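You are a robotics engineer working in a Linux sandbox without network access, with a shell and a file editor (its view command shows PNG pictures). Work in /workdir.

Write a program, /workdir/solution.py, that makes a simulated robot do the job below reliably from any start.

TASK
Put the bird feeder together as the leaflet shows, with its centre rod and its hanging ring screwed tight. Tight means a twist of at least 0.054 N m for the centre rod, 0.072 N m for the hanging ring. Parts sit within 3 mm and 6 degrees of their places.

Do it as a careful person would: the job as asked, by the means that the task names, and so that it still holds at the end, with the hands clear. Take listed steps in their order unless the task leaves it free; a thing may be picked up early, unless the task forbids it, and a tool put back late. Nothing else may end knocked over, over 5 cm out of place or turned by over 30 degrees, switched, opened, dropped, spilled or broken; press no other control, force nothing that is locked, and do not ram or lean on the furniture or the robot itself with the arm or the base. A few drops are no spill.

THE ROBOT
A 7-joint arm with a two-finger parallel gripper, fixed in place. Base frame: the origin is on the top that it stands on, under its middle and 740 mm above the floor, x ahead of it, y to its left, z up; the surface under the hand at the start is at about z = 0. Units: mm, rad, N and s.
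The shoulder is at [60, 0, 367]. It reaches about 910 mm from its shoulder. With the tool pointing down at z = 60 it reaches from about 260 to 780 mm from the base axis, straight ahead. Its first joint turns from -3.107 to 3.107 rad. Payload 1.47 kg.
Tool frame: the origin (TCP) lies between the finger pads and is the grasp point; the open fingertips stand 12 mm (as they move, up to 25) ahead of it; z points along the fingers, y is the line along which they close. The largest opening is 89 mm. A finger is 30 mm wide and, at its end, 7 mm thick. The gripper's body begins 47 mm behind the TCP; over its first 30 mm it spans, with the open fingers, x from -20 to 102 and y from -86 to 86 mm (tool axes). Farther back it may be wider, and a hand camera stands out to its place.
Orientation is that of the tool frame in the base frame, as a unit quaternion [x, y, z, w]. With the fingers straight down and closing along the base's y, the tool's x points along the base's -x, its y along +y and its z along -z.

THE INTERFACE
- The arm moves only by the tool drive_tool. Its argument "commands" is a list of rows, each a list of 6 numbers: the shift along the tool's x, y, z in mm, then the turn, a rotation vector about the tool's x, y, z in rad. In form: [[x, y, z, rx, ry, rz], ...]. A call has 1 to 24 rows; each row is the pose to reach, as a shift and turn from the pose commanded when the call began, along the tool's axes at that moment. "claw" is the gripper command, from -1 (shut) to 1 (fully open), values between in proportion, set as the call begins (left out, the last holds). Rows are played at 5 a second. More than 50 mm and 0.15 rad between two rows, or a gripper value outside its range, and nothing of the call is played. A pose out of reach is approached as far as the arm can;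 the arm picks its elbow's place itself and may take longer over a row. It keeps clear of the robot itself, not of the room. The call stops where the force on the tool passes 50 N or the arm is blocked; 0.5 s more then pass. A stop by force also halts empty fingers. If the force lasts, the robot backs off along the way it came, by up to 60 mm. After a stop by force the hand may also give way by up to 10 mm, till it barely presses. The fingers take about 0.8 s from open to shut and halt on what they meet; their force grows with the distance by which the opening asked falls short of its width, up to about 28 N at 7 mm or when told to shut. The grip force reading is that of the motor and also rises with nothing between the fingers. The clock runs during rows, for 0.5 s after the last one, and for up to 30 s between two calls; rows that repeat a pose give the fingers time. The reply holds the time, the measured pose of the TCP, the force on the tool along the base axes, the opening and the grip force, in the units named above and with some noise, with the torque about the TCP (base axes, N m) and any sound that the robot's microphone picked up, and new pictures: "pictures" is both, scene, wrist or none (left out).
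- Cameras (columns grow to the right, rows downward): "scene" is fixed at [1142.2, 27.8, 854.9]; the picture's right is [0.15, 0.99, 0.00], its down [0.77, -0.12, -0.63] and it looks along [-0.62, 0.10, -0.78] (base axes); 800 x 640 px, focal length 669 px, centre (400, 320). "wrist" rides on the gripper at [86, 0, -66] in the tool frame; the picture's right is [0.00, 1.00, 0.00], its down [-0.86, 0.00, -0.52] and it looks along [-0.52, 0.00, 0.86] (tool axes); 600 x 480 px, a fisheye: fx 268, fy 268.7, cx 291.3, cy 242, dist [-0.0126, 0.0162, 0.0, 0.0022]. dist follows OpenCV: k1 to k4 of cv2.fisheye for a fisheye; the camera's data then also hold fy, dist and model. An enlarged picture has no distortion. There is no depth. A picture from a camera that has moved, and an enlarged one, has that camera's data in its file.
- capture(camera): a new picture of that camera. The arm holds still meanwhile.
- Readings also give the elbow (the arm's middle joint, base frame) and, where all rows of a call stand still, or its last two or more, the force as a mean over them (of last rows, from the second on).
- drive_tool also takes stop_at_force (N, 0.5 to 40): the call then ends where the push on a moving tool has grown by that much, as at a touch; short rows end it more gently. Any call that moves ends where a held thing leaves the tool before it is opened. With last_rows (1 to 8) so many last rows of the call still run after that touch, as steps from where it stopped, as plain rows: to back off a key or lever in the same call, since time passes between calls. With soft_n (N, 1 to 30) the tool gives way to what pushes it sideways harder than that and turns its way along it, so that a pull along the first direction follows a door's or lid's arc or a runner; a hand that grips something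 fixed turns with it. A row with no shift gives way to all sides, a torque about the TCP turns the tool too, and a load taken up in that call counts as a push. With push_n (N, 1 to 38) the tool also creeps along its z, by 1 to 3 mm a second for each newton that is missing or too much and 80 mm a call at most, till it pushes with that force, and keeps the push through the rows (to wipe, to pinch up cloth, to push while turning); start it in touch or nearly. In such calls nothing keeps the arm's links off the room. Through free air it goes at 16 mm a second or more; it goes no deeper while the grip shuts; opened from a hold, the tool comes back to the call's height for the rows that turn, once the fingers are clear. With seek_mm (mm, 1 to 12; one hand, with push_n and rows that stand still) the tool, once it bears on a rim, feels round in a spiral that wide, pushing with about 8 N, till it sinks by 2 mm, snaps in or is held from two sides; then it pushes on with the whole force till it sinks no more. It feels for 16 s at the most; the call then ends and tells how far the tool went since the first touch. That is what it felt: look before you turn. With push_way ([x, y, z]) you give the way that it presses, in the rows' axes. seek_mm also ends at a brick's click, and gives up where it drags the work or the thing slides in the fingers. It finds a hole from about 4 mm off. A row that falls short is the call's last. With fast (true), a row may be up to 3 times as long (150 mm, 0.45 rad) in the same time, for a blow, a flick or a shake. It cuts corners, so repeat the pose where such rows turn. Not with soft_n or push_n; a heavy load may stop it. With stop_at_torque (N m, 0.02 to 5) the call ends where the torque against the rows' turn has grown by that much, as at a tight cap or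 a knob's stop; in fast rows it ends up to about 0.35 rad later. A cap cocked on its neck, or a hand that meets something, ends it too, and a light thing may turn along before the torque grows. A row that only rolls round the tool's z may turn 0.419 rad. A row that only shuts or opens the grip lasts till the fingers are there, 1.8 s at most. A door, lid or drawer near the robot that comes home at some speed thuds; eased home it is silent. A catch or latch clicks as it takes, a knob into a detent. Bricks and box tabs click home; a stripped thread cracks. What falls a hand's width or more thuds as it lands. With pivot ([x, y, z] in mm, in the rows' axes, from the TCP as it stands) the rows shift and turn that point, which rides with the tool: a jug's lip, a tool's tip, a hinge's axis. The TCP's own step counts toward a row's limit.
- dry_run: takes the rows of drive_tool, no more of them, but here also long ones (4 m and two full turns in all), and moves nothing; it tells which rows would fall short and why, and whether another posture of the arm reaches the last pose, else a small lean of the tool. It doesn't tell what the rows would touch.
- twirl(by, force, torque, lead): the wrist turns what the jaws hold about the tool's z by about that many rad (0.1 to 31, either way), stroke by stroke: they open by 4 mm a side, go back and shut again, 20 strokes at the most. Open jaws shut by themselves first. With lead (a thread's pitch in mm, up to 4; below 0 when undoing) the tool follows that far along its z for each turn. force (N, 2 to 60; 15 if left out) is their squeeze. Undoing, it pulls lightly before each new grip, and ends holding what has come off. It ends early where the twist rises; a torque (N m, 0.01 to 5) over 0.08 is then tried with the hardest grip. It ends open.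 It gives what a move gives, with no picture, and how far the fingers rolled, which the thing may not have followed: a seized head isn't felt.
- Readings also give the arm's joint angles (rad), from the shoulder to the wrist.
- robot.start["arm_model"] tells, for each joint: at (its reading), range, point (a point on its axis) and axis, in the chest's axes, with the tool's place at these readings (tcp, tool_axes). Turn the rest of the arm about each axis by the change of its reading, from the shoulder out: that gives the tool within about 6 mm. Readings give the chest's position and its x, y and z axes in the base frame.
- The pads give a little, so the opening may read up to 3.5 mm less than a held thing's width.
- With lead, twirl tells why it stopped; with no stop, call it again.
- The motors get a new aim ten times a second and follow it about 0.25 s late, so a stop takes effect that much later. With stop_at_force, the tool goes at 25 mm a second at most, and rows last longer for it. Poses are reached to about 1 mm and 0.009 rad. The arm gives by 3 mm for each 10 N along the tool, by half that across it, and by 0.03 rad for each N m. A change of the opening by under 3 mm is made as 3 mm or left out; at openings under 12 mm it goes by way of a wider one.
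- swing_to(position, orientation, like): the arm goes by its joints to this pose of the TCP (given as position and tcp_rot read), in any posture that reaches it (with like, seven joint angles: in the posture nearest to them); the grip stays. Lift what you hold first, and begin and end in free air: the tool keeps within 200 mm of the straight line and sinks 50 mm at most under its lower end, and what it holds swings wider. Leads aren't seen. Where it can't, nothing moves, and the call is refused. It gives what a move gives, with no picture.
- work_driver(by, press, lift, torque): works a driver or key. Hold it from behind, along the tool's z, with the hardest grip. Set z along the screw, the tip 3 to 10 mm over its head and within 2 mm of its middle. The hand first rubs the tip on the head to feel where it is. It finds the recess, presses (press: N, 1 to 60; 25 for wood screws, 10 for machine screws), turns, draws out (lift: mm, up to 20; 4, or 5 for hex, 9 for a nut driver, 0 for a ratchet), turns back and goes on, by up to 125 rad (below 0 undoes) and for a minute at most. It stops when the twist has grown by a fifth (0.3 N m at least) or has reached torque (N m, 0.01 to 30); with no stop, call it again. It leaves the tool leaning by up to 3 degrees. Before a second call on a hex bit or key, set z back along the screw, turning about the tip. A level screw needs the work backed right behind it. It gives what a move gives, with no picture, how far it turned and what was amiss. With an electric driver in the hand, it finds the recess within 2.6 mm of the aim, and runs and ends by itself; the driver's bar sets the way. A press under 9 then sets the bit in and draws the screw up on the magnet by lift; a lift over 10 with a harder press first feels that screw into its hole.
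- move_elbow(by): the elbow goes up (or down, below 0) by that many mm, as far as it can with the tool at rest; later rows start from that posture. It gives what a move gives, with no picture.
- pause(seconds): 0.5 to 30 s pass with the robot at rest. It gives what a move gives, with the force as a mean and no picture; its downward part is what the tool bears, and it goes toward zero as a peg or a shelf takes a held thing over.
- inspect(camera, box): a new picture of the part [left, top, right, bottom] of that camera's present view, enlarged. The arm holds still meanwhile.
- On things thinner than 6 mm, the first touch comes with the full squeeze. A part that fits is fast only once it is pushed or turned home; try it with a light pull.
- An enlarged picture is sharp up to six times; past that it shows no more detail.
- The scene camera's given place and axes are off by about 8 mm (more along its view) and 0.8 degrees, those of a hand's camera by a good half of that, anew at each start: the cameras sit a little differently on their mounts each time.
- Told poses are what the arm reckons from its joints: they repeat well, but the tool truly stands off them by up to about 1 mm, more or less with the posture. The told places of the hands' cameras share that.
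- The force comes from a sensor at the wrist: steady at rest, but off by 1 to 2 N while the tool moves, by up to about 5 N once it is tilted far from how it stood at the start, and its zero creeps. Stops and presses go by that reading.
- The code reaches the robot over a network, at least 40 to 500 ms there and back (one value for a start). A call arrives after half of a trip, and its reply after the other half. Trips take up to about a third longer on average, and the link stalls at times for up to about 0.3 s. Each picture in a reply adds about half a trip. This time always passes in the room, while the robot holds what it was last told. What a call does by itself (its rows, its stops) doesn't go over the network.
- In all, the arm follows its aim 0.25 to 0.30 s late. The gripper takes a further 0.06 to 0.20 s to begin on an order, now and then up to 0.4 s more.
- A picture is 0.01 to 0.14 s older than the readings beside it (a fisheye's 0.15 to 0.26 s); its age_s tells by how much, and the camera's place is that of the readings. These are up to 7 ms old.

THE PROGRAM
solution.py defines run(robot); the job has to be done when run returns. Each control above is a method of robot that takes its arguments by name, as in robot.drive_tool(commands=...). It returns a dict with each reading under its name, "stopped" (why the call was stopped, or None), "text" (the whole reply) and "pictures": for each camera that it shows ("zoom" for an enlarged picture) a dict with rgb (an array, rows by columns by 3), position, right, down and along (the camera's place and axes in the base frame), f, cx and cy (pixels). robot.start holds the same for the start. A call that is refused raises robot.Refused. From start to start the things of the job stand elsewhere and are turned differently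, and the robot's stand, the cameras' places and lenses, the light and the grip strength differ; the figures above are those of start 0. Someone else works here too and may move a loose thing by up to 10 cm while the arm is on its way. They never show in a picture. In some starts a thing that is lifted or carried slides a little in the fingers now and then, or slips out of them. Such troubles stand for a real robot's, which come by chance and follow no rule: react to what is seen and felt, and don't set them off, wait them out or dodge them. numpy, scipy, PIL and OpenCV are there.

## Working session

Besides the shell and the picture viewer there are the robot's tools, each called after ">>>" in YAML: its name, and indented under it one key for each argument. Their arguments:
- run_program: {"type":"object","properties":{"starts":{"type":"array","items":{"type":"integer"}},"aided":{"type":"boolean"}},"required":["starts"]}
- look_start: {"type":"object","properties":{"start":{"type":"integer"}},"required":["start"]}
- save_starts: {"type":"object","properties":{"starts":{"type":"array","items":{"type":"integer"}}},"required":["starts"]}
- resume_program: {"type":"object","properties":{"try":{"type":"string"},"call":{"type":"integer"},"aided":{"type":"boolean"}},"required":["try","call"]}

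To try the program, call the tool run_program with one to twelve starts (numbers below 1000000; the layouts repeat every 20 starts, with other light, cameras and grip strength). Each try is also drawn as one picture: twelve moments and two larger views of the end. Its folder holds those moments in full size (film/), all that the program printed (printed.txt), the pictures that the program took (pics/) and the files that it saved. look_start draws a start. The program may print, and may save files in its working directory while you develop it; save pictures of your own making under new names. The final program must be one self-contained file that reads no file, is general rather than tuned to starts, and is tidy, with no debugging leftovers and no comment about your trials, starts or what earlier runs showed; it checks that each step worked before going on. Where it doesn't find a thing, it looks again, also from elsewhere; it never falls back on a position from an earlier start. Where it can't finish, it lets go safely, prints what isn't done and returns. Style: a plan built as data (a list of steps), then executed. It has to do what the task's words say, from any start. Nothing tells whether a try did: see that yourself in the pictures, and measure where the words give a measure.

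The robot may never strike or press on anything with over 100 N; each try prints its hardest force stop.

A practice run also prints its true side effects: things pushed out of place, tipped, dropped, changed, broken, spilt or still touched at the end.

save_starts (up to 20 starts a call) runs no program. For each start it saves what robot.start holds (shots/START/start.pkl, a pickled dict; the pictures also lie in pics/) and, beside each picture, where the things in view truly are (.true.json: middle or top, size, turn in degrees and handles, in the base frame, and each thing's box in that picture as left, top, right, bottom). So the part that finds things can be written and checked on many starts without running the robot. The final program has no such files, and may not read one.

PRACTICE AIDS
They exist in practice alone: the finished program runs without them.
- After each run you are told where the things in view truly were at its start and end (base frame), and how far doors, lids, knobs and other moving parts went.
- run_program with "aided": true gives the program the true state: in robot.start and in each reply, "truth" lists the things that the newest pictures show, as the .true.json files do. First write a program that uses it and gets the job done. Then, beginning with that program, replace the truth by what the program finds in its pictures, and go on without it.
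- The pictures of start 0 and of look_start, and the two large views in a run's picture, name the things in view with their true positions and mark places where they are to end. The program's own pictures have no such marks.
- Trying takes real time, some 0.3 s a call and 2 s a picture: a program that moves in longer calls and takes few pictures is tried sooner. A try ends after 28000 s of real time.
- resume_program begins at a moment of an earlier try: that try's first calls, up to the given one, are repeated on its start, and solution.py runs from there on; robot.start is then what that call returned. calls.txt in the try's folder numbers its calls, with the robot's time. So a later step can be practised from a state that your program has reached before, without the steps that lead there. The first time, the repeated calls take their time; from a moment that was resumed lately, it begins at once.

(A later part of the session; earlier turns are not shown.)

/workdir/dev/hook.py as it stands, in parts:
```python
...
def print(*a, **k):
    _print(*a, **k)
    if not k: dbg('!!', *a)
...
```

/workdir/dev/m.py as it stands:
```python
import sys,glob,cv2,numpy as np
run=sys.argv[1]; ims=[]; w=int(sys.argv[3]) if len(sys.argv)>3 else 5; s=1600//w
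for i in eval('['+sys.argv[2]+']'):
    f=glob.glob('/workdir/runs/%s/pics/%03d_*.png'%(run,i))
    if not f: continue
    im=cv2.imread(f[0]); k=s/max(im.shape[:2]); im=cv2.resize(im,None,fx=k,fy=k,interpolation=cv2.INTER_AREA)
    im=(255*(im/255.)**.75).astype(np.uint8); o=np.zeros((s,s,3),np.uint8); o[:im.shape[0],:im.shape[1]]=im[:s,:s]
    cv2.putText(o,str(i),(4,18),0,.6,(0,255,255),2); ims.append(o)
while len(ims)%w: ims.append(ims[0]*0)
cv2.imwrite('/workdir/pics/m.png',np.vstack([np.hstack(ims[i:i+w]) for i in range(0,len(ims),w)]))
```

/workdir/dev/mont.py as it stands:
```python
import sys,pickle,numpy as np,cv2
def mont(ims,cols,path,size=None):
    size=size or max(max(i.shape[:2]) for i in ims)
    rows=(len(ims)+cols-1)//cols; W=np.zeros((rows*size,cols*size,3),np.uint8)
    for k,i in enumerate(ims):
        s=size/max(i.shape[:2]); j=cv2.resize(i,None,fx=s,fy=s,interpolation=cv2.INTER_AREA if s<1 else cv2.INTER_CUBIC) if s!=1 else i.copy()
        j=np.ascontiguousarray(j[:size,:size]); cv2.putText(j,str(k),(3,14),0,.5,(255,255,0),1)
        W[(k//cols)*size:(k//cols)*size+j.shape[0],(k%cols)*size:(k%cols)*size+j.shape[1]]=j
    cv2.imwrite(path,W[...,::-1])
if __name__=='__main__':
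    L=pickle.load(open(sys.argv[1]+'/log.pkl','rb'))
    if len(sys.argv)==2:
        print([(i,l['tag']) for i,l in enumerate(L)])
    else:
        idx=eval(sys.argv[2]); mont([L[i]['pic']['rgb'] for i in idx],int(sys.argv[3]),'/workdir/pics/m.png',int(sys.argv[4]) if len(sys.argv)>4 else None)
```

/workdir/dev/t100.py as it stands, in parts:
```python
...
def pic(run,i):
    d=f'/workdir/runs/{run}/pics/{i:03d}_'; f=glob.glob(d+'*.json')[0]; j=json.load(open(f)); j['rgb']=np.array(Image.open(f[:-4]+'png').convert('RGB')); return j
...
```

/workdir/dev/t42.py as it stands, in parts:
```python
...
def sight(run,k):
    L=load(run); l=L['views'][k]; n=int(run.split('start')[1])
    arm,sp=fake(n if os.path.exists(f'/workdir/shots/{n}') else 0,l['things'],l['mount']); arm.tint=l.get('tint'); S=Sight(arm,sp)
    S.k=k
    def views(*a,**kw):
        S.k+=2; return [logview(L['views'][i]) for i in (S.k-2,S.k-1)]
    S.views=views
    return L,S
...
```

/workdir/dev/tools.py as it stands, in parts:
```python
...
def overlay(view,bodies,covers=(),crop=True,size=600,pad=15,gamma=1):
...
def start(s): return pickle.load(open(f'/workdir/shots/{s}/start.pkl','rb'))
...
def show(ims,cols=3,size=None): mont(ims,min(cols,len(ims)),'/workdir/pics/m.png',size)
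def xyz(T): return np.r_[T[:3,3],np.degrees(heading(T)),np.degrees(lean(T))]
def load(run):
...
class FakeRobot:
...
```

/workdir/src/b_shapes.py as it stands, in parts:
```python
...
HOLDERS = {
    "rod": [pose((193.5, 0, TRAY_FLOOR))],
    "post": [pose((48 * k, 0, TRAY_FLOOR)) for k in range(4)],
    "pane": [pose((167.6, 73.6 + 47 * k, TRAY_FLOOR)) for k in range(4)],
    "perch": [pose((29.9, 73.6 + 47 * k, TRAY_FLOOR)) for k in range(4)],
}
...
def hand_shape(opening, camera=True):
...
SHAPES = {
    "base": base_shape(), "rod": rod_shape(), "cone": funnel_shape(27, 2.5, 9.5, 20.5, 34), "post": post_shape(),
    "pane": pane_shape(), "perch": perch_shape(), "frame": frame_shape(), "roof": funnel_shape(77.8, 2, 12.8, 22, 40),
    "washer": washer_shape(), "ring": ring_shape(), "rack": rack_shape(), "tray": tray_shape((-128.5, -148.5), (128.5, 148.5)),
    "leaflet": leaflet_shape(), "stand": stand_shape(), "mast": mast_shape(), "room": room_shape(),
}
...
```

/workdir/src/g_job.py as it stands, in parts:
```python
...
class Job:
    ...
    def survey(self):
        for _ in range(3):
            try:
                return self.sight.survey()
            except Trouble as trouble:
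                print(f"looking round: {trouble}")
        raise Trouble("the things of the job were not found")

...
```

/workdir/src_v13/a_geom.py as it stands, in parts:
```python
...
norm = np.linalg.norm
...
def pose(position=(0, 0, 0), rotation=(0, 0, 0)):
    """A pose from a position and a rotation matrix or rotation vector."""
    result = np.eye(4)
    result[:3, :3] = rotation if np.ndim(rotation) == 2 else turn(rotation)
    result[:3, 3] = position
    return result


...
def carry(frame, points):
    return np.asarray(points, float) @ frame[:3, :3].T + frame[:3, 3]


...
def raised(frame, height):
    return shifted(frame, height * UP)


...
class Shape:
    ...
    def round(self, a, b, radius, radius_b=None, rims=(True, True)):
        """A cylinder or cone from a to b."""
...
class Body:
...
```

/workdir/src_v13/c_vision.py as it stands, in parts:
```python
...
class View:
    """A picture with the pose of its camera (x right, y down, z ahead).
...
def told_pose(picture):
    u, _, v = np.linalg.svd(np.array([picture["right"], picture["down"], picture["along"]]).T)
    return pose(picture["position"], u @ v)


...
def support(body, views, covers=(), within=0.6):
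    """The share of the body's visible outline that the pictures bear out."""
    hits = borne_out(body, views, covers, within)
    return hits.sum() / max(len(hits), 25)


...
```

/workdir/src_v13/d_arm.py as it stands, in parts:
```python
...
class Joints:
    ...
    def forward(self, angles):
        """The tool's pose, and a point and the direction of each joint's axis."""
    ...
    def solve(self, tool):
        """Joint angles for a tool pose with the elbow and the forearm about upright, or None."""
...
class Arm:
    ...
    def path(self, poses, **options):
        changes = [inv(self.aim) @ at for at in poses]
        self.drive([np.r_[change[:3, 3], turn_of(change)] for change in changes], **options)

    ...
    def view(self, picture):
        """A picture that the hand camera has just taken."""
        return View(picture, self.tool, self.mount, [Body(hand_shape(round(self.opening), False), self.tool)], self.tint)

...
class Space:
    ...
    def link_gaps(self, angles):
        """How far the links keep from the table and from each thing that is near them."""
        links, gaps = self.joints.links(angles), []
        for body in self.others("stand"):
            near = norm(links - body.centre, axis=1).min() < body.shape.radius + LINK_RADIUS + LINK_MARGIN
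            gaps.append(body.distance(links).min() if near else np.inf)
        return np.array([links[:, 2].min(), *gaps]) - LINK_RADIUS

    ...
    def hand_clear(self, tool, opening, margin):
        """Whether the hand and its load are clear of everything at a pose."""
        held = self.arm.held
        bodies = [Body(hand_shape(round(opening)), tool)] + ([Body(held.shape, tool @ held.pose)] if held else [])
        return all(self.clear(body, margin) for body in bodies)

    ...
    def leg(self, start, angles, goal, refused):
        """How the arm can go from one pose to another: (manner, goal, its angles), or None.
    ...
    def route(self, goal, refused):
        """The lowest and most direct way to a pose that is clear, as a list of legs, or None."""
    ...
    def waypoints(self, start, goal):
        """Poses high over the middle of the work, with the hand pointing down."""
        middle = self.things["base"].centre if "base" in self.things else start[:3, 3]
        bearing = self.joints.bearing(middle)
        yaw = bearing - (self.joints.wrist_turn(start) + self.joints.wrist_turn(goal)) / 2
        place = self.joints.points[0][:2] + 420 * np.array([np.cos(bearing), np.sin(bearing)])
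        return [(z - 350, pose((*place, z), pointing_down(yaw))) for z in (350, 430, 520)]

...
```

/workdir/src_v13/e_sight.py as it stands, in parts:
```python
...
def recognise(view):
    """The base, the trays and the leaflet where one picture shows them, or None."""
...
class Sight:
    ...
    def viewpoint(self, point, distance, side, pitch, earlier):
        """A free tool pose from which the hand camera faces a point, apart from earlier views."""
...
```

```bash
cd /workdir/dev; sed -n 130,200p ../src/b_shapes.py; cat > t111.py <<'E'
from t100 import *
import tools
s=1025
job=Job(FakeRobot(s)); arm=job.arm; sp=job.space; J=arm.joints
F=pickle.load(open('/tmp/f1025.pkl','rb'))
found={k:Body(SHAPES[k],p) for k,p in F.items()}
job.things.update(found, room=Body(SHAPES["room"], found["rack"].pose))
for kind, holders in HOLDERS.items():
    for number, holder in enumerate(holders, 1):
        job.things[f"{kind} {number}"] = Body(SHAPES[kind], found["rack"].pose @ holder)
names=['table']+[n for n in job.things if n!='stand']
def follow(angles,tool):
    for _ in range(60):
        now,points,axes=J.forward(angles)
        miss=np.r_[(tool-now)[:3,3]/300,cv2.Rodrigues(tool[:3,:3]@now[:3,:3].T)[0][:,0]]
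        S=np.r_[np.cross(axes,now[:3,3]-points).T/300,axes.T]
        st=np.linalg.pinv(S)@miss; angles=angles+st*min(1,.05/max(norm(st),1e-9))
    return angles
def gaps(a): return {n:round(g) for n,g in zip(names,sp.link_gaps(a)) if g<200}
print(gaps(arm.angles), J.forward(arm.angles)[1][3])
tool=raised(arm.tool,420-arm.tool[2,3]); a=follow(arm.angles,tool); print(a,gaps(a),J.forward(a)[1][3])
arm.tool=arm.aim=tool; arm.angles=a
base=job.things['base']
way=-1 if arm.angles[6]>0 else 1
pts=base.vertices; middle=(pts.min(0)+pts.max(0))/2
goal=job.sight.viewpoint(middle,230,way*1.9,0,[])
print('goal',xyz(goal),J.solve(goal))
r=sp.route(goal,[]); print(r and [(m,xyz(t),an) for m,t,an in r])
if __name__=='__main__':
  for nm,g in [('goal',goal)]+[('wp',t) for c,t in sp.waypoints(tool,goal)]+[('up',raised(tool,h)) for h in (50,110)]+[('gup',raised(goal,h)) for h in (50,110,180,260)]:
    e=J.solve(g)
    if e is None: print(nm,'no solve'); continue
    print(nm,xyz(g),e,sp.leg(tool,a,g,[]) is not None)
    for sh in np.linspace(0,1,6):
        now=a+sh*(e-a); t=J.forward(now)[0]; print('   ',round(sh,1),t[:3,3],gaps(now),sp.hand_clear(t,89,30))
E
time python3 t111.py
```

```text
    foot = HOLDERS["rod"][0][:3, 3]
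    shape.round(foot, foot + HOLDER_DEPTH["rod"] * UP, 8.7)
    return shape


def leaflet_shape():
    """The standing leaflet; its frame lies in the middle of its lower edge."""
    shape = Shape()
    foot, top, back = (np.array([[-208.0, y, z], [208.0, y, z]]) for y, z in ((0, 0), (140, 267), (200, 0)))
    shape.lump(np.r_[foot, top, top + (0, 4, 0), back])
    shape.lines += [(foot[0], foot[1]), (foot[0], top[0]), (foot[1], top[1]), (top[0], top[1])]
    sheet = pose((0, -1, 0), (np.arctan2(267, 140), 0, 0))
    shape.square((-186, 196), (-110, 240), 0, sheet)
    shape.square((122, 19), (182, 79), 0, sheet)
    return shape


def stand_shape():
    """The robot's own stand and column, in the base frame."""
    shape = Shape()
    shape.block((-155, -131, 68), (137.5, 217, 101.5), seen=False)
    shape.round((0, 0, 0), (0, 0, 68), 113, rims=(False, False))
    shape.round((60, 0, 102), (60, 0, 420), 60, rims=(False, False))
    return shape


def mast_shape():
    shape = Shape()
    shape.round((-108, 172, 102), (-108, 172, 1000), 30)
    return shape


def room_shape():
    """The room behind the table, where furniture may stand; in the rack's frame."""
    shape = Shape()
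    shape.block((-1000, 670, 0), (-80, 1200, 1000), seen=False)
    return shape


def fingertip(opening):
    """How far the fingertips stand ahead of the TCP: they swing on links."""
    return np.sqrt(55.0 ** 2 - (opening / 2 - 9) ** 2) - 30.0


@functools.lru_cache(None)
def hand_shape(opening, camera=True):
    shape = Shape()
    tip, inner = fingertip(opening), opening / 2
    for side in (spin(0), spin(np.pi)):
        rim = [(x * sign, z) for sign in (-1, 1) for x, z in ((15.5, tip - 39), (15.5, tip - 3), (12.5, tip))]
        shape.lump(carry(side, [(x, y, z) for x, z in rim for y in (inner, inner + 7)]))
        shape.block((-8.5, inner + 6, tip - 42), (8.5, inner + 13.5, tip - 8), side, seen=False)
        links = [(inner + 6, tip - 40), (inner + 20, tip - 40), (min(inner + 52, 87), tip - 62),
                 (min(inner + 52, 87), tip - 82), (45, -85), (12, -46)]
        shape.lump(carry(side, [(x, y, z) for y, z in links for x in (-14, 14)]))
    shape.lump(np.r_[corners((-25, -51, -47), (25, 51, -46)), corners((-37, -51, -150), (37, 51, -149))])
    shape.block((-57, -16, -120), (-30, 16, -78), seen=False)
    if camera:
        shape.lump([(x, y, z) for x, z in ((30, -128), (30, -110), (85, -95), (80, -86)) for y in (-6, 6)])
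        shape.lump([(x, y, z) for x, z in ((73, -76), (95, -64), (108, -86), (86, -99)) for y in (-14, 14)])
    return shape


SHAPES = {
    "base": base_shape(), "rod": rod_shape(), "cone": funnel_shape(27, 2.5, 9.5, 20.5, 34), "post": post_shape(),
    "pane": pane_shape(), "perch": perch_shape(), "frame": frame_shape(), "roof": funnel_shape(77.8, 2, 12.8, 22, 40),
    "washer": washer_shape(), "ring": ring_shape(), "rack": rack_shape(), "tray": tray_shape((-128.5, -148.5), (128.5, 148.5)),
    "leaflet": leaflet_shape(), "stand": stand_shape(), "mast": mast_shape(), "room": room_shape(),
}


{'mast': 92, 'room': 132} [126.36 213.77 563.29]
[-1.66 -0.83  1.04  1.99  0.69  1.64  2.4 ] {'mast': 92, 'room': 143} [122.71 193.49 584.4 ]
goal [ 399.58   35.52  143.85 -103.8   180.  ] [ 0.1  -0.03 -0.    2.71 -0.    0.46  1.92]
None
goal [ 399.58   35.52  143.85 -103.8   180.  ] [ 0.1  -0.03 -0.    2.71 -0.    0.46  1.92] False
    0.0 [460.1 -51.  420. ] {'mast': 92, 'room': 143} True
    0.2 [450.52 -60.57 428.45] {'mast': 31, 'room': 123} True
    0.4 [452.58 -64.44 391.3 ] {'mast': 14, 'room': 140} True
    0.6 [455.96 -46.92 319.07] {'mast': 55, 'room': 182} True
    0.8 [442.09  -8.27 229.99] {'mast': 107} True
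    1.0 [399.42  35.5  143.39] {'mast': 144} True
wp [ 472.58   78.61  350.   -130.47  180.  ] [ 0.19 -0.18 -0.    2.17 -0.    1.15  2.47] False
    0.0 [460.1 -51.  420. ] {'mast': 92, 'room': 143} True
    0.2 [447.92 -21.72 461.48] {'mast': 28, 'room': 116} True
    0.4 [443.79  -5.58 471.96] {'mast': -2, 'room': 125} True
    0.6 [451.74  11.14 452.4 ] {'mast': 36, 'room': 160} True
    0.8 [464.89  38.86 408.62] {'mast': 87} True
    1.0 [472.55  78.6  350.  ] {'mast': 129} True
wp [ 472.58   78.61  430.   -130.47  180.  ] [ 0.19 -0.2  -0.    1.96 -0.    1.38  2.47] False
    0.0 [460.1 -51.  420. ] {'mast': 92, 'room': 143} True
    0.2 [446.59 -10.61 473.21] {'mast': 28, 'room': 115} True
    0.4 [437.29  10.61 499.12] {'mast': -4, 'room': 122} True
    0.6 [441.14  25.16 497.2 ] {'mast': 33, 'room': 156} True
    0.8 [455.84  45.86 471.34] {'mast': 83} True
    1.0 [472.59  78.61 429.36] {'mast': 126} True
wp [ 472.58   78.61  520.   -130.47  180.  ] [ 0.19 -0.15  0.    1.65 -0.    1.64  2.47] False
    0.0 [460.1 -51.  420. ] {'mast': 92, 'room': 143} True
    0.2 [447.2    2.47 490.36] {'mast': 28, 'room': 117} True
    0.4 [432.83  28.48 535.2 ] {'mast': 1, 'room': 127} True
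    0.6 [432.61  39.62 552.28] {'mast': 40, 'room': 164} True
    0.8 [448.57  52.57 544.52] {'mast': 91} True
    1.0 [472.57  78.61 519.95] {'mast': 132} True
up no solve
up no solve
gup [ 399.58   35.52  193.85 -103.8   180.  ] [ 0.1  -0.19 -0.    2.68 -0.    0.66  1.92] False
    0.0 [460.1 -51.  420. ] {'mast': 92, 'room': 143} True
    0.2 [444.28 -52.46 432.1 ] {'mast': 31, 'room': 117} True
    0.4 [439.31 -52.96 406.02] {'mast': -1, 'room': 124} True
    0.6 [439.44 -38.64 348.67] {'mast': 31, 'room': 156} True
    0.8 [430.29  -6.02 273.03] {'mast': 80} True
    1.0 [399.58  35.52 193.81] {'mast': 123} True
gup [ 399.58   35.52  253.85 -103.8   180.  ] [ 0.1  -0.34 -0.    2.6  -0.    0.87  1.92] False
    0.0 [460.1 -51.  420. ] {'mast': 92, 'room': 143} True
    0.2 [438.96 -42.85 437.83] {'mast': 31, 'room': 112} True
    0.4 [427.29 -38.8  424.33] {'mast': -14, 'room': 110} True
    0.6 [423.62 -26.99 383.22] {'mast': 11, 'room': 135} True
    0.8 [418.16  -1.13 322.92] {'mast': 61, 'room': 175} True
    1.0 [399.58  35.52 253.85] {'mast': 105} True
gup [ 399.58   35.52  323.85 -103.8   180.  ] [ 0.1  -0.43 -0.    2.47 -0.    1.11  1.92] False
    0.0 [460.1 -51.  420. ] {'mast': 92, 'room': 143} True
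    0.2 [435.53 -32.05 446.12] {'mast': 30, 'room': 108} True
    0.4 [418.2  -22.32 446.52] {'mast': -21, 'room': 101} True
    0.6 [410.44 -12.05 422.62] {'mast': -3, 'room': 120} True
    0.8 [407.18   6.69 379.39] {'mast': 52, 'room': 157} True
    1.0 [399.58  35.52 323.85] {'mast': 103} True
gup [ 399.58   35.52  403.85 -103.8   180.  ] [ 0.1  -0.47 -0.    2.27 -0.    1.34  1.92] False
    0.0 [460.1 -51.  420. ] {'mast': 92, 'room': 143} True
    0.2 [434.45 -20.25 457.53] {'mast': 30, 'room': 107} True
    0.4 [412.71  -4.08 473.33] {'mast': -24, 'room': 98} True
    0.6 [400.86   5.36 467.46] {'mast': -7, 'room': 115} True
    0.8 [398.31  16.82 442.71] {'mast': 49, 'room': 151} True
    1.0 [399.59  35.52 403.84] {'mast': 102, 'room': 197} True
real	0m0.974s
user	0m1.046s
sys	0m0.087s
```

View /workdir/pics/m.png

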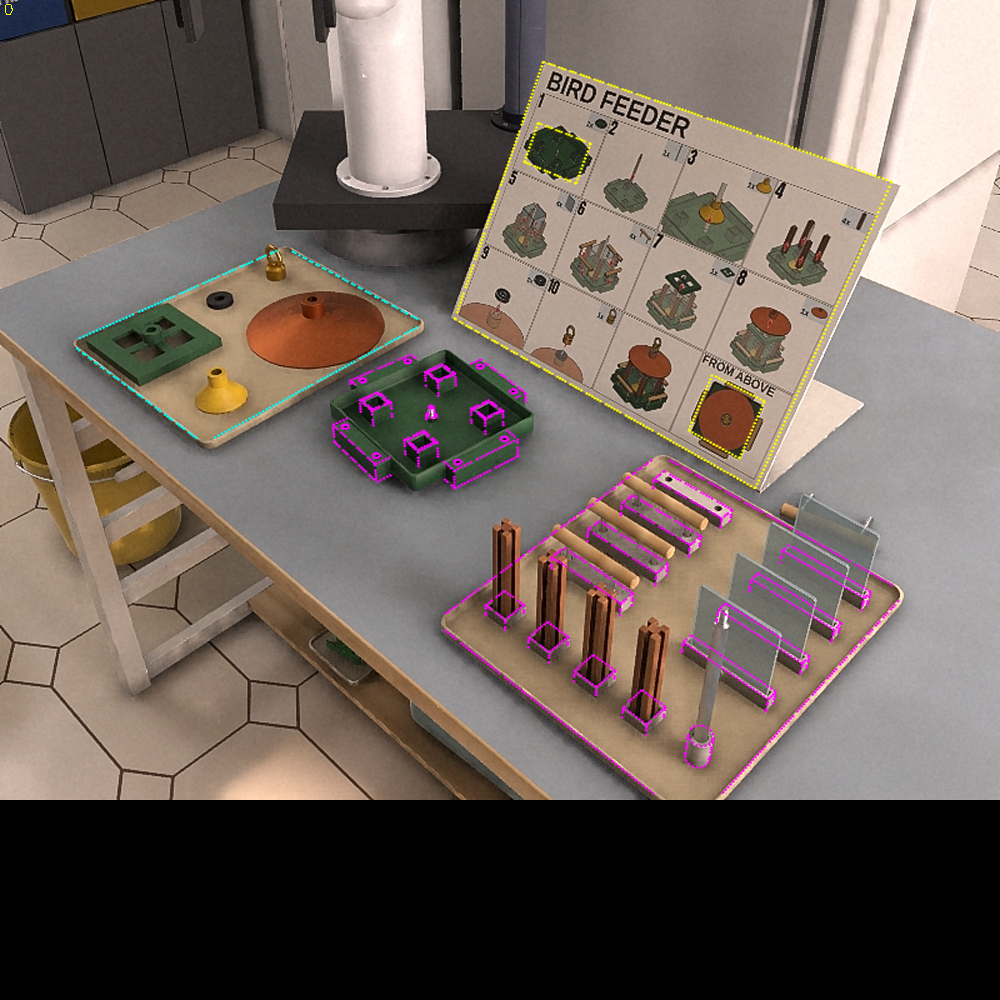

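```bash
cd /workdir/dev; cat > t112.py <<'E'
from tools import *
import os
S=sorted(int(d) for d in os.listdir('/workdir/shots') if d.isdigit() and os.path.exists(f'/workdir/shots/{d}/start.pkl'))
for s in S:
    st=start(s); print(s,np.array(st['position']),np.array(st['joint angles']),np.array(st['elbow']))
E
python3 t112.py; cd ..; ls runs/039_start1023/pics | wc -l; wc -l runs/039_start1023/calls.txt; ls runs/039_start1023/pics | grep png | sed 's/_.*//' | tr '\n' ' '
```

```text
0 [461.2 -40.8 333.6] [ 1.42  1.07 -1.99  2.17  0.93  1.59  2.27] [143.2 236.9 527.8]
1 [270.4 333.8 312.9] [ 0.89 -0.24  0.11  2.33  0.03  1.04 -2.16] [ 44.3  -9.9 664. ]
2 [ 139.8 -385.6  306.2] [-1.45 -0.23  0.08  2.34  0.02  1.03  1.76] [ 62.  16. 664.]
3 [422.3  43.2 346.9] [ 1.19 -0.63 -0.89  2.32 -0.5   1.29 -2.58] [  44. -151.  623.]
4 [461.3  37.1 306.4] [ 1.49 -0.68 -1.2   2.27 -0.67  1.24 -2.51] [  95. -173.  607.]
5 [ 488.2 -216.8  249.4] [-0.37  0.13 -0.1   2.12  0.02  0.89  2.66] [141.  -36.9 650.9]
6 [435.  118.2 295.8] [ 1.18 -0.32 -0.82  2.36 -0.27  1.03 -2.61] [ 73.1 -69.  656. ]
8 [ 469.  -152.2  283.1] [-0.46 -0.06  0.1   2.24  0.01  0.96  2.78] [ 94.1 -11.  663. ]
9 [469.  242.9 317.5] [ 0.38  0.03  0.15  2.04 -0.01  1.07 -2.6 ] [113.   30.1 658. ]
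11 [458.9  56.4 338. ] [ 0.98 -0.32 -0.76  2.24 -0.24  1.15 -2.8 ] [ 59.  -66.8 656.9]
14 [445.3 -77.2 340. ] [-0.7  -0.3   0.46  2.28  0.14  1.14  2.82] [ 43.9  44.1 661. ]
20 [371.5 126.5 334. ] [ 1.27 -0.65 -0.74  2.44 -0.45  1.25 -2.34] [  51.  -151.1  623. ]
21 [ 454.  -129.1  326.9] [-1.01 -0.23  0.65  2.23  0.15  1.1   2.7 ] [ 73.   38.9 662.1]
22 [ 164.  -379.9  330.5] [-1.39 -0.25  0.08  2.29  0.02  1.1   1.82] [ 59.9  23.  664. ]
23 [514.6   3.3 333.3] [-1.5   0.66  1.78  2.04 -0.67  1.32 -2.62] [ 124.  -166.   604.9]
24 [415.1   9.  318. ] [ 1.3  -0.86 -1.03  2.39 -0.73  1.36 -2.48] [  48.9 -208.8  579. ]
25 [ 466.5 -259.4  257.4] [-0.86  0.13  0.3   2.1  -0.05  0.92  2.61] [128.  -56.1 651. ]
26 [534.1  -4.7 273.1] [-1.36  0.74  1.59  2.06 -0.8   1.23 -2.57] [ 153.1 -182.   583.1]
28 [525.2  76.5 242.9] [-1.13  0.53  1.41  2.13 -0.62  1.02 -2.53] [ 172.  -118.   616.1]
29 [ 465.9 -216.4  327.8] [-0.53 -0.03  0.04  2.07  0.    1.1   2.65] [ 98.8 -20.  661. ]
41 [ 523.1 -104.   253.6] [ 0.18  0.11 -0.41  2.14  0.06  0.9   2.88] [143.1  -6.  652.9]
44 [461.5 -28.1 260.7] [ 1.41 -0.73 -1.33  2.33 -0.79  1.16 -2.6 ] [  80.  -193.1  592.9]
45 [455.7 -21.2 348.2] [ 1.34 -0.76 -1.1   2.2  -0.67  1.39 -2.62] [  64.  -190.1  595.9]
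48 [412.2 339.7 343. ] [ 0.64  0.06  0.13  1.93 -0.01  1.16 -2.37] [111.1  45.8 657.3]
100 [ 450.6 -105.8  305.7] [-1.81 -0.94  1.23  2.24  0.88  1.42  2.17] [161.9 207.9 554. ]
101 [336.9 267.4 266.3] [ 0.67 -0.2   0.09  2.44  0.02  0.9  -2.39] [ 50.1  -2.  665.1]
103 [307.3 302.3 342.8] [ 0.76 -0.28  0.12  2.28  0.04  1.14 -2.29] [ 34.1 -16.3 663.1]
104 [304.3 314.1 266.9] [ 0.81 -0.16  0.1   2.4   0.02  0.9  -2.25] [ 59.1   7.2 664.9]
106 [ 501.1 -184.9  257.7] [-0.28  0.11 -0.12  2.12  0.02  0.91  2.73] [139.1 -29.1 653.1]
108 [422.2 326.7 331.2] [ 0.61  0.06  0.13  1.96 -0.01  1.12 -2.4 ] [112.9  45.  655.9]
109 [462.2  24.5 341.3] [ 1.58  1.07 -2.    2.16  0.92  1.61  2.44] [105.  247.1 526.9]
110 [526.5  90.1 260.9] [-1.14  0.67  1.52  2.08 -0.74  1.15 -2.41] [ 183.9 -145.   595.9]
111 [447.3 118.6 293.9] [ 1.19 -0.27 -0.85  2.33 -0.24  1.01 -2.65] [ 80.  -55.9 659. ]
112 [262.4 258.  311.5] [ 0.78 -0.48  0.12  2.53  0.06  1.08 -2.29] [ -7.  -57.2 651. ]
113 [350.2 122.5 310.6] [ 0.98 -0.6  -0.51  2.56 -0.31  1.14 -2.47] [   9.2 -121.   634. ]
114 [ 456.7 -139.4  310.7] [-1.01 -0.18  0.64  2.24  0.13  1.04  2.7 ] [ 81.1  26.1 663.1]
116 [370.  358.2 273.7] [ 0.75  0.07  0.11  2.12 -0.01  0.95 -2.28] [110.2  53.8 654.9]
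117 [ 442.7 -267.1  319.1] [-0.6   0.   -0.01  2.07  0.    1.07  2.53] [103.1 -30.  659.9]
118 [404.1 348.2 342.3] [ 0.67  0.06  0.13  1.93 -0.01  1.16 -2.34] [110.1  48.2 657.1]
119 [489.1  -0.5 296.2] [-1.58  0.72  1.81  2.19 -0.74  1.26 -2.57] [ 109.1 -184.9  595.1]
1023 [462.   22.7 322.3] [ 1.06 -0.37 -0.92  2.27 -0.32  1.12 -2.82] [ 60.  -86.1 652.2]
1025 [460.1 -51.  303.7] [-1.65 -0.9   1.23  2.25  0.85  1.39  2.33] [126.  213.9 563.1]
418
709 runs/039_start1023/calls.txt
000 000 002 007 011 015 019 022 026 030 034 039 051 052 053 062 063 068 069 121 122 127 137 138 139 152 153 158 165 166 167 175 176 180 188 189 190 198 199 205 213 214 215 223 224 227 236 237 238 245 246 250 253 256 260 263 267 268 276 278 279 287 288 292 293 302 303 304 307 308 309 318 319 322 323 333 334 335 344 345 350 351 361 362 363 371 372 378 386 387 388 394 395 399 402 405 408 412 415 418 421 426 429 432 435 438 442 445 448 451 455 458 461 464 467 471 474 477 481 484 488 491 494 497 500 504 507 510 513 516 519 523 526 529 532 536 539 542 546 549 552 555 558 561 566 569 572 575 578 581 584 588 591 594 597 600 603 607 610 613 616 620 623 626 630 633 636 639 642 645 649 652 656 659 662 665 668 671 674 678 681 684 687 690 693 696 699 703 706 709 712 716 719 722 725 728 732 735 738 741 744 747 750 753 756 760 763 766 770 
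```

```bash
cd /workdir; python3 dev/m.py 039_start1023 "26,30,245,246,250,253,256,260,263,267,268,276,278,287,288,292,293,302,303,307" 5
```

```text
(no output)
```

View /workdir/pics/m.png

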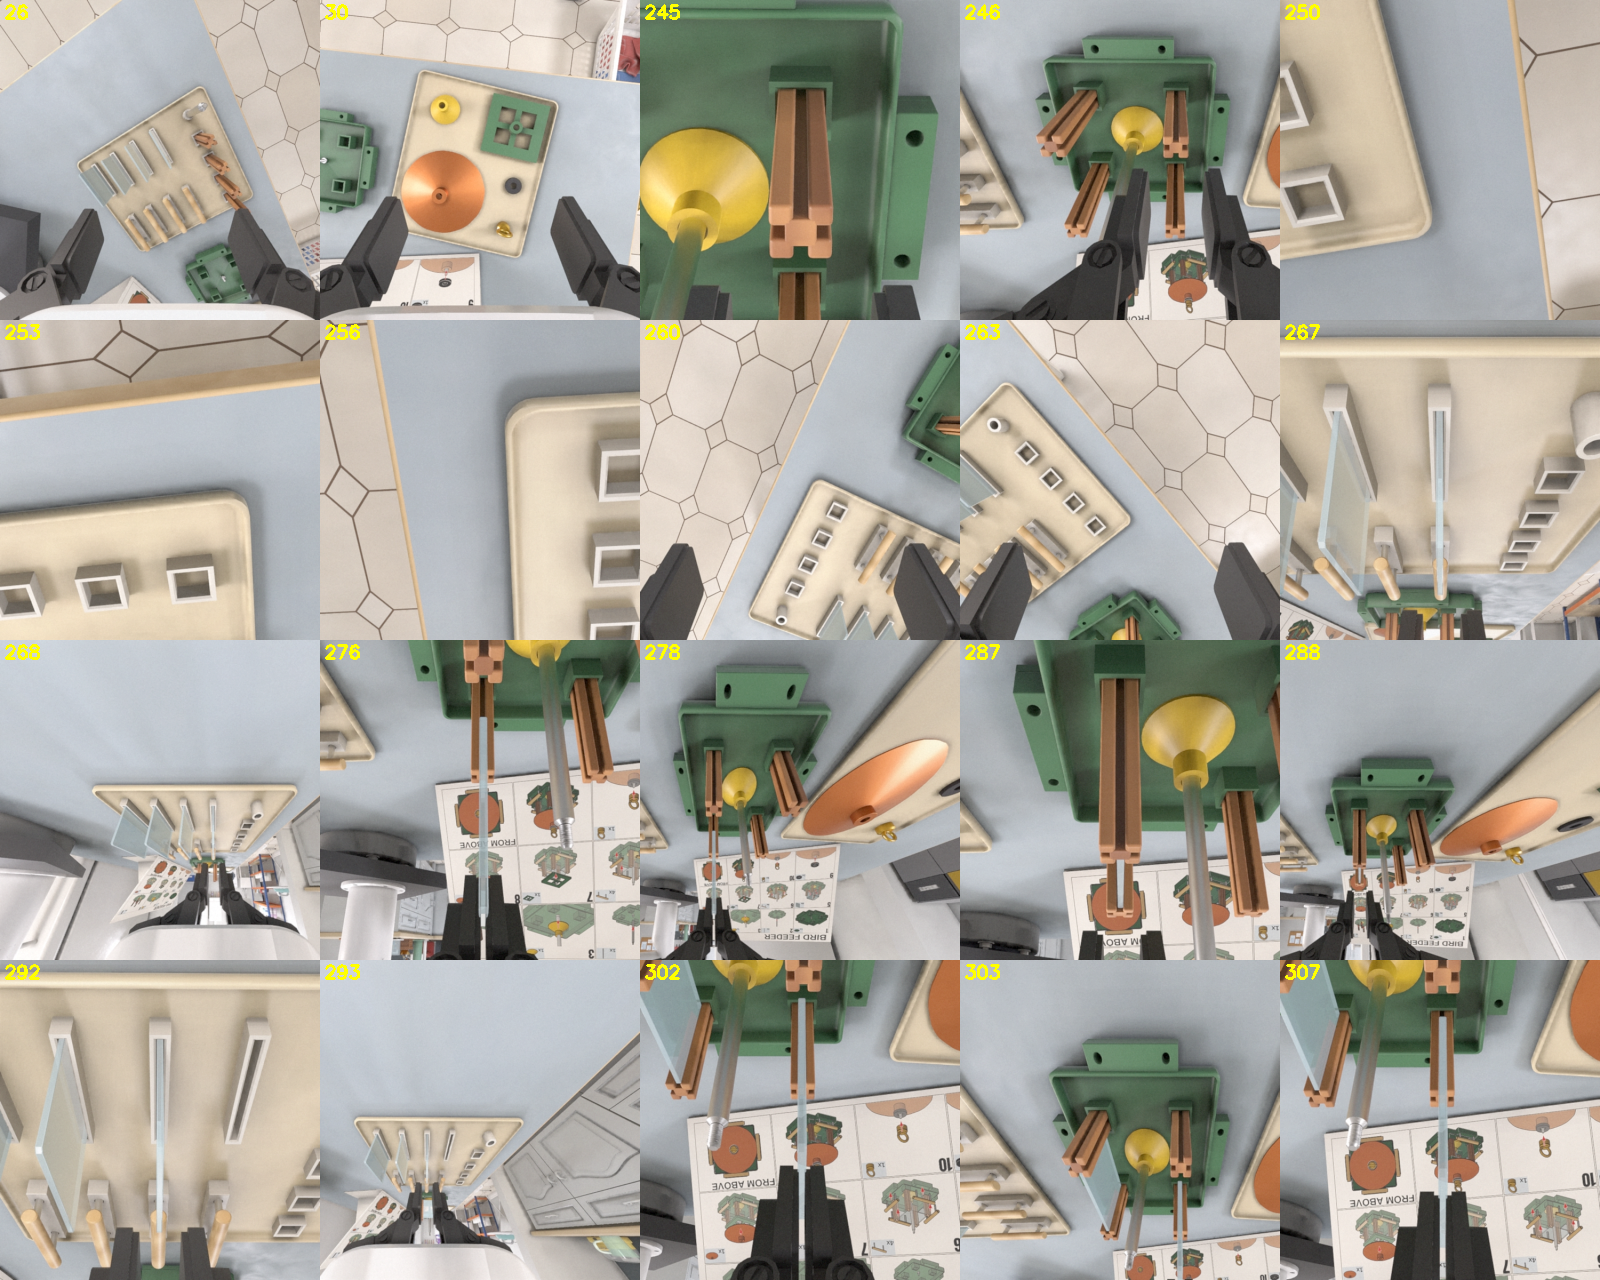

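```bash
cd /workdir; python3 dev/m.py 039_start1023 "350,351,361,371,378,386,387,388,394,395,399,402,405,408,412,415,418,421,426,429" 5
```

```text
(no output)
```

View /workdir/pics/m.png

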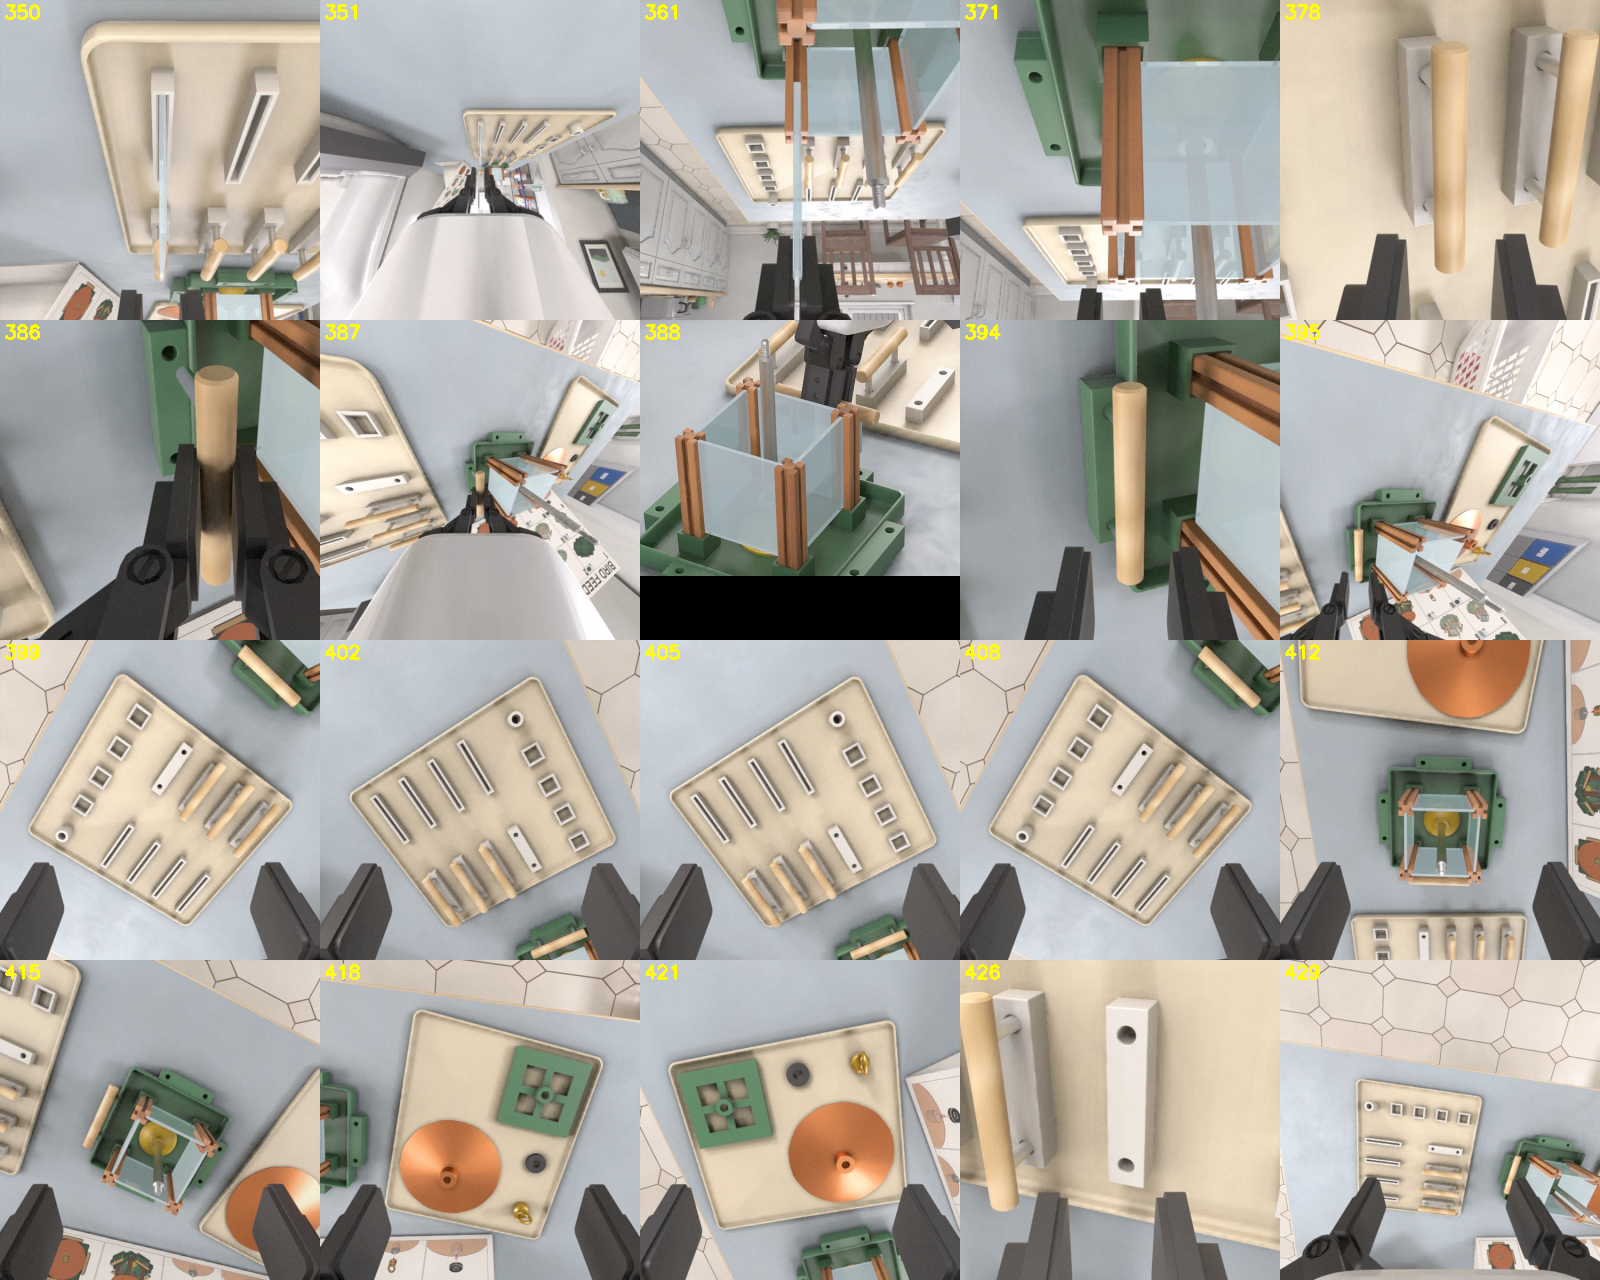

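```bash
cd /workdir/dev; cat > t113.py <<'E'
# replay a final run's survey from its pictures
from t100 import *
import tools,sys
run,s='039_start1023',1023
st=start(s)
def mkjob():
    job=Job(FakeRobot(s)); arm=job.arm
    told=arm.mount.copy()
    off=told_pose(st['pictures']['wrist'])[:3,3]-carry(arm.tool,m0)
    def tool_of(p):
        T=told_pose(p); R=T[:3,:3]@told[:3,:3].T; return pose(T[:3,3]-off-R@m0,R)
    seq=[]
    def views(points,distance,margin,sides,pitch,slack=0.0):
        V=[]
        for _ in sides:
            p=pic(run,seq.pop(0)); arm.tool=tool_of(p); arm.opening=88.9; arm.angles=arm.joints.solve(arm.tool) if arm.joints.solve(arm.tool) is not None else arm.angles
            V.append(arm.view(p)); V[-1].slack=slack
        job.last=V
        return V
    job.sight.views=views
    arm.line=lambda *a,**k:None
    arm.robot.capture=lambda camera:{'pictures':{'scene':pic(run,2)}}
    return job,seq
if __name__=='__main__':
    tools.dbg=lambda *a:print(*a,flush=True)
    job,seq=mkjob(); seq+=[7,11,15,19,22,26,30,34]
    job.arm.tool=raised(job.arm.tool,420-job.arm.tool[2,3])
    job.sight.survey()
    for n,b in job.things.items(): print(n,xyz(b.pose))
    pickle.dump((job.arm.mount,job.arm.tint,{n:b.pose for n,b in job.things.items()}),open('/tmp/s1023.pkl','wb'))
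E
time python3 t113.py 2>&1 | grep -v "  loose"; python3 - <<'E'
import json
for t in json.load(open('/workdir/shots/1023/pics/000_scene.true.json'))['things']: print(t['name'],t['centre'],t['yaw'],t['tilt'])
E
```

```text
recognise 0.79 [556.    92.4    0.    42.05   0.  ] ['0.63', '0.90', '0.34']
base view 0.67 [570.69 108.42  -8.33  42.44   0.28]
base view 0.85 [574.29 111.13  -6.55  42.49   0.12]
base view 0.83 [572.65 106.62  -7.7   42.35   0.35]
base view 0.77 [570.34 105.72  -8.21  42.36   0.37]
calibrated [0.78 0.85 0.86 0.84] [571.06 107.16  -0.08  42.7    0.  ]
relocate rack 0.71 [502.86 325.54   0.42 135.22   0.07] [np.float32(0.71), np.float32(0.7)]
survey rack [502.86 325.54   0.   135.22   0.  ] lost ['perch 4']
spot perch 4 0.18 [440.15 366.68   4.   141.45   0.  ]
relocate tray 1.00 [770.44 -67.84   0.39 128.12   0.03] [np.float32(1.0), np.float32(1.0)]
survey tray [770.44 -67.84   0.   128.12   0.  ] lost ['ring', 'washer', 'roof', 'frame', 'cone']
spot ring 0.71 [ 746.66 -198.43    4.    128.49    0.  ]
spot washer 0.92 [ 811.5  -147.06    4.     -0.68    0.  ]
spot roof 0.87 [700.67 -74.21   4.   -13.22   0.  ]
spot frame 0.90 [877.77 -64.83   4.    38.27   0.  ]
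spot cone 0.93 [800.67  41.52   4.    -6.03   0.  ]
stand [0. 0. 0. 0. 0.]
mast [0. 0. 0. 0. 0.]
rack [502.86 325.54   0.   135.22   0.  ]
tray [770.44 -67.84   0.   128.12   0.  ]
leaflet [477.72  69.18   0.   101.39   0.  ]
base [571.06 107.16   0.    42.7    0.  ]
room [481.01 312.94   0.   135.99   0.  ]
rod 1 [365.52 461.85   4.   135.22   0.  ]
post 1 [502.86 325.54   4.   135.22   0.  ]
post 2 [468.79 359.36   4.   135.22   0.  ]
post 3 [434.73 393.17   4.   135.22   0.  ]
post 4 [400.66 426.98   4.   135.22   0.  ]
pane 1 [332.06 391.37   4.   135.22   0.  ]
pane 2 [298.95 358.01   4.   135.22   0.  ]
pane 3 [265.84 324.65   4.   135.22   0.  ]
pane 4 [232.73 291.29   4.   135.22   0.  ]
perch 1 [429.79 294.37   4.   135.22   0.  ]
perch 2 [396.68 261.01   4.   135.22   0.  ]
perch 3 [363.58 227.65   4.   135.22   0.  ]
ring [ 746.66 -198.43    4.    128.49    0.  ]
washer [ 811.5  -147.06    4.     -0.68    0.  ]
roof [700.67 -74.21   4.   -13.22   0.  ]
frame [877.77 -64.83   4.    38.27   0.  ]
cone [800.67  41.52   4.    -6.03   0.  ]
feeder base [571.0, 108.0, 13.0] 132.0 0
seed cone [801.0, 42.0, 21.0] 128.0 0
grooved post [502.0, 325.0, 54.0] 135.0 0
clear pane [231.0, 292.0, 44.0] 135.0 0
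perch [329.0, 195.0, 25.0] 135.0 0
grooved post [468.0, 359.0, 54.0] 135.0 0
clear pane [264.0, 325.0, 44.0] 135.0 0
perch [362.0, 228.0, 25.0] 135.0 0
grooved post [434.0, 393.0, 54.0] 135.0 0
clear pane [298.0, 359.0, 44.0] 135.0 0
perch [395.0, 261.0, 25.0] 135.0 0
grooved post [400.0, 427.0, 54.0] 135.0 0
clear pane [331.0, 392.0, 44.0] 135.0 0
perch [428.0, 294.0, 25.0] 135.0 0
top frame [878.0, -65.0, 16.0] 128.0 0
copper roof [701.0, -74.0, 24.0] 128.0 0
real	0m44.963s
user	0m44.858s
sys	0m1.163s
```

```bash
cd /workdir/dev; cat > t114.py <<'E'
from t113 import *
job,seq=mkjob()
tool=raised(job.arm.tool,420-job.arm.tool[2,3])
scene=View(pic(run,2),covers=[Body(hand_shape(89),tool)])
found=recognise(scene)
for k,b in found.items(): print(k,xyz(b.pose),'%.2f'%support(b,[scene],within=2))
show([overlay(scene,list(found.values()),crop=False,size=1100)],1,1100)
E
python3 t114.py; grep -n "def search" -A42 ../src/c_vision.py;  grep -n "def support" -B12 -A14 ../src/c_vision.py; grep -n "def best_of" -A30 ../src/c_vision.py
```

```text
rack [481.01 312.94   0.   135.99   0.  ] 0.63
tray [772.59 -90.27   0.   127.59   0.  ] 0.90
leaflet [429.56  45.11   0.   108.32   0.  ] 0.34
base [556.    92.4    0.    42.05   0.  ] 0.79
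286:def search(body, views, reach, swing=0.0, covers=(), axes=None, finest=1.0):
287-    """Slides and turns the body in the x-y plane of axes to where its outline shows best."""
288-    axes = pose(body.centre) if axes is None else axes
289-    pivot, step = carry(inv(body.pose), axes[:3, 3]), max(finest, reach / 10, body.shape.radius * swing / 24)
290-    while True:
291-        turns = [turned(body, carry(body.pose, pivot), angle * axes[:3, 2]) for angle in grid(swing, 1.5 * step / body.shape.radius)]
292-        body = best_of(turns, views, covers, plane_grid((reach, reach), step).reshape(-1, 3) @ axes[:3, :3].T, step)
293-        if step <= finest:
294-            return body
295-        reach, swing = 1.5 * step, min(swing, 2 * step / body.shape.radius)
296-        step = max(finest, step / 2.5)
297-
298-
299-def at_best_range(body, view, reach):
300-    """Moves the body toward the camera or away from it, to where its outline has the size that the picture shows."""
301-    sight = unit(body.centre - view.eye)
302-    bodies = [Body(body.shape, shifted(body.pose, length * sight)) for length in grid(reach, 1.5)]
303-    return search(best_of(bodies, [view], (), plane_grid((5, 5), 1.0).reshape(-1, 3), 1.0), [view], 2, 0.03, finest=0.7)
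304-
305-
306-def register(view, body, reach, covers=()):
307-    """Corrects the pose of a picture that is up to reach off, so that it shows a body where that is."""
308-    axes, pixel = pose(body.centre, view.pose[:3, :3]), max(1 / view.scale(body.centre), 0.5)
309-    seen = search(body, [view], reach, reach / 1000, covers, axes, 1.4 * pixel)
310-    freedom = reach * np.array([1, 1, 1, 0.002, 0.002, 0.002])
311-    seen = refine(seen, [view], freedom, covers, axes, pixel * np.array([4, 4, 3, 3, 2, 2, 1.5]))
312-    view.pose = body.pose @ inv(seen.pose) @ view.pose
313-
314-
315-def green_spots(view):
316-    """Where on the table a picture shows the largest green patches."""
317-    points = plane_grid((700, 900), 6.0) + (400, 0, 14)
318-    green, pixels = np.clip((view.tint - view.colours())[..., :2].min(-1) / 0.15, 0, 1), view.project(points)
319-    green = cv2.GaussianBlur(sample(green.astype(np.float32), pixels)[..., 0] * view.inside(pixels), (0, 0), 7.5)
320-    for _ in range(3):
321-        spot = points.reshape(-1, 3)[green.argmax()]
322-        green[norm(points - spot, axis=2) < 130] = 0
323-        yield spot * (1, 1, 0)
324-
325-
326-def colouring(body, views, kind, shifts=np.zeros((1, 3))):
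327-    """For each shift of the body, how much its inside has the colour of its kind in every picture."""
328-    points = carry(body.pose, body.shape.core) + shifts[:, None]
157-
158-
159-def borne_out(body, views, covers=(), within=0.6):
160-    return np.concatenate([edge_hits(body, view, covers, within)[0] for view in views])
161-
162-
163-def evidence(body, view, covers):
164-    """The outline's points that a picture bears out, less the others. Many that run the same way count as a few."""
165-    hits, normals = edge_hits(body, view, covers)
166-    return ((2 * hits - 1) * np.minimum(14 / (abs(normals @ normals.T) > 0.97).sum(1), 1)).sum()
167-
168-
169:def support(body, views, covers=(), within=0.6):
170-    """The share of the body's visible outline that the pictures bear out."""
171-    hits = borne_out(body, views, covers, within)
172-    return hits.sum() / max(len(hits), 25)
173-
174-
175-def fit_outlines(sightings, placed, size, windows, first=None):
176-    """Fits some numbers, each expected near 0 with a spread of 1, to edges in pictures.
177-
178-    sightings holds (shape, view, covers); placed(numbers) gives the pose of each shape.
179-    first holds the poses at which edges are sought the first time, if other than these.
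180-    """
181-    change = np.zeros(size)
182-    for window in windows:
183-        poses, first = first or placed(change), None
267:def best_of(bodies, views, covers, shifts, step):
268-    """Of some bodies, each tried at some shifts, the one whose outline shows best."""
269-    best = -np.inf, None
270-    for body in bodies:
271-        merits = (contrasts(body, views, covers, shifts, step) - 0.25).sum(1)
272-        best = max(best, (merits.max(), Body(body.shape, shifted(body.pose, shifts[merits.argmax()]))), key=score)
273-    return best[1]
274-
275-
276-def grid(reach, step):
277-    count = int(np.ceil(reach / step - 1e-6))
278-    return np.arange(-count, count + 1) * step
279-
280-
281-def plane_grid(reach, step):
282-    x, y = np.meshgrid(grid(reach[0], step), grid(reach[1], step))
283-    return np.stack([x, y, 0 * x], -1)
284-
285-
286-def search(body, views, reach, swing=0.0, covers=(), axes=None, finest=1.0):
287-    """Slides and turns the body in the x-y plane of axes to where its outline shows best."""
288-    axes = pose(body.centre) if axes is None else axes
289-    pivot, step = carry(inv(body.pose), axes[:3, 3]), max(finest, reach / 10, body.shape.radius * swing / 24)
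290-    while True:
291-        turns = [turned(body, carry(body.pose, pivot), angle * axes[:3, 2]) for angle in grid(swing, 1.5 * step / body.shape.radius)]
292-        body = best_of(turns, views, covers, plane_grid((reach, reach), step).reshape(-1, 3) @ axes[:3, :3].T, step)
293-        if step <= finest:
294-            return body
295-        reach, swing = 1.5 * step, min(swing, 2 * step / body.shape.radius)
296-        step = max(finest, step / 2.5)
297-
```

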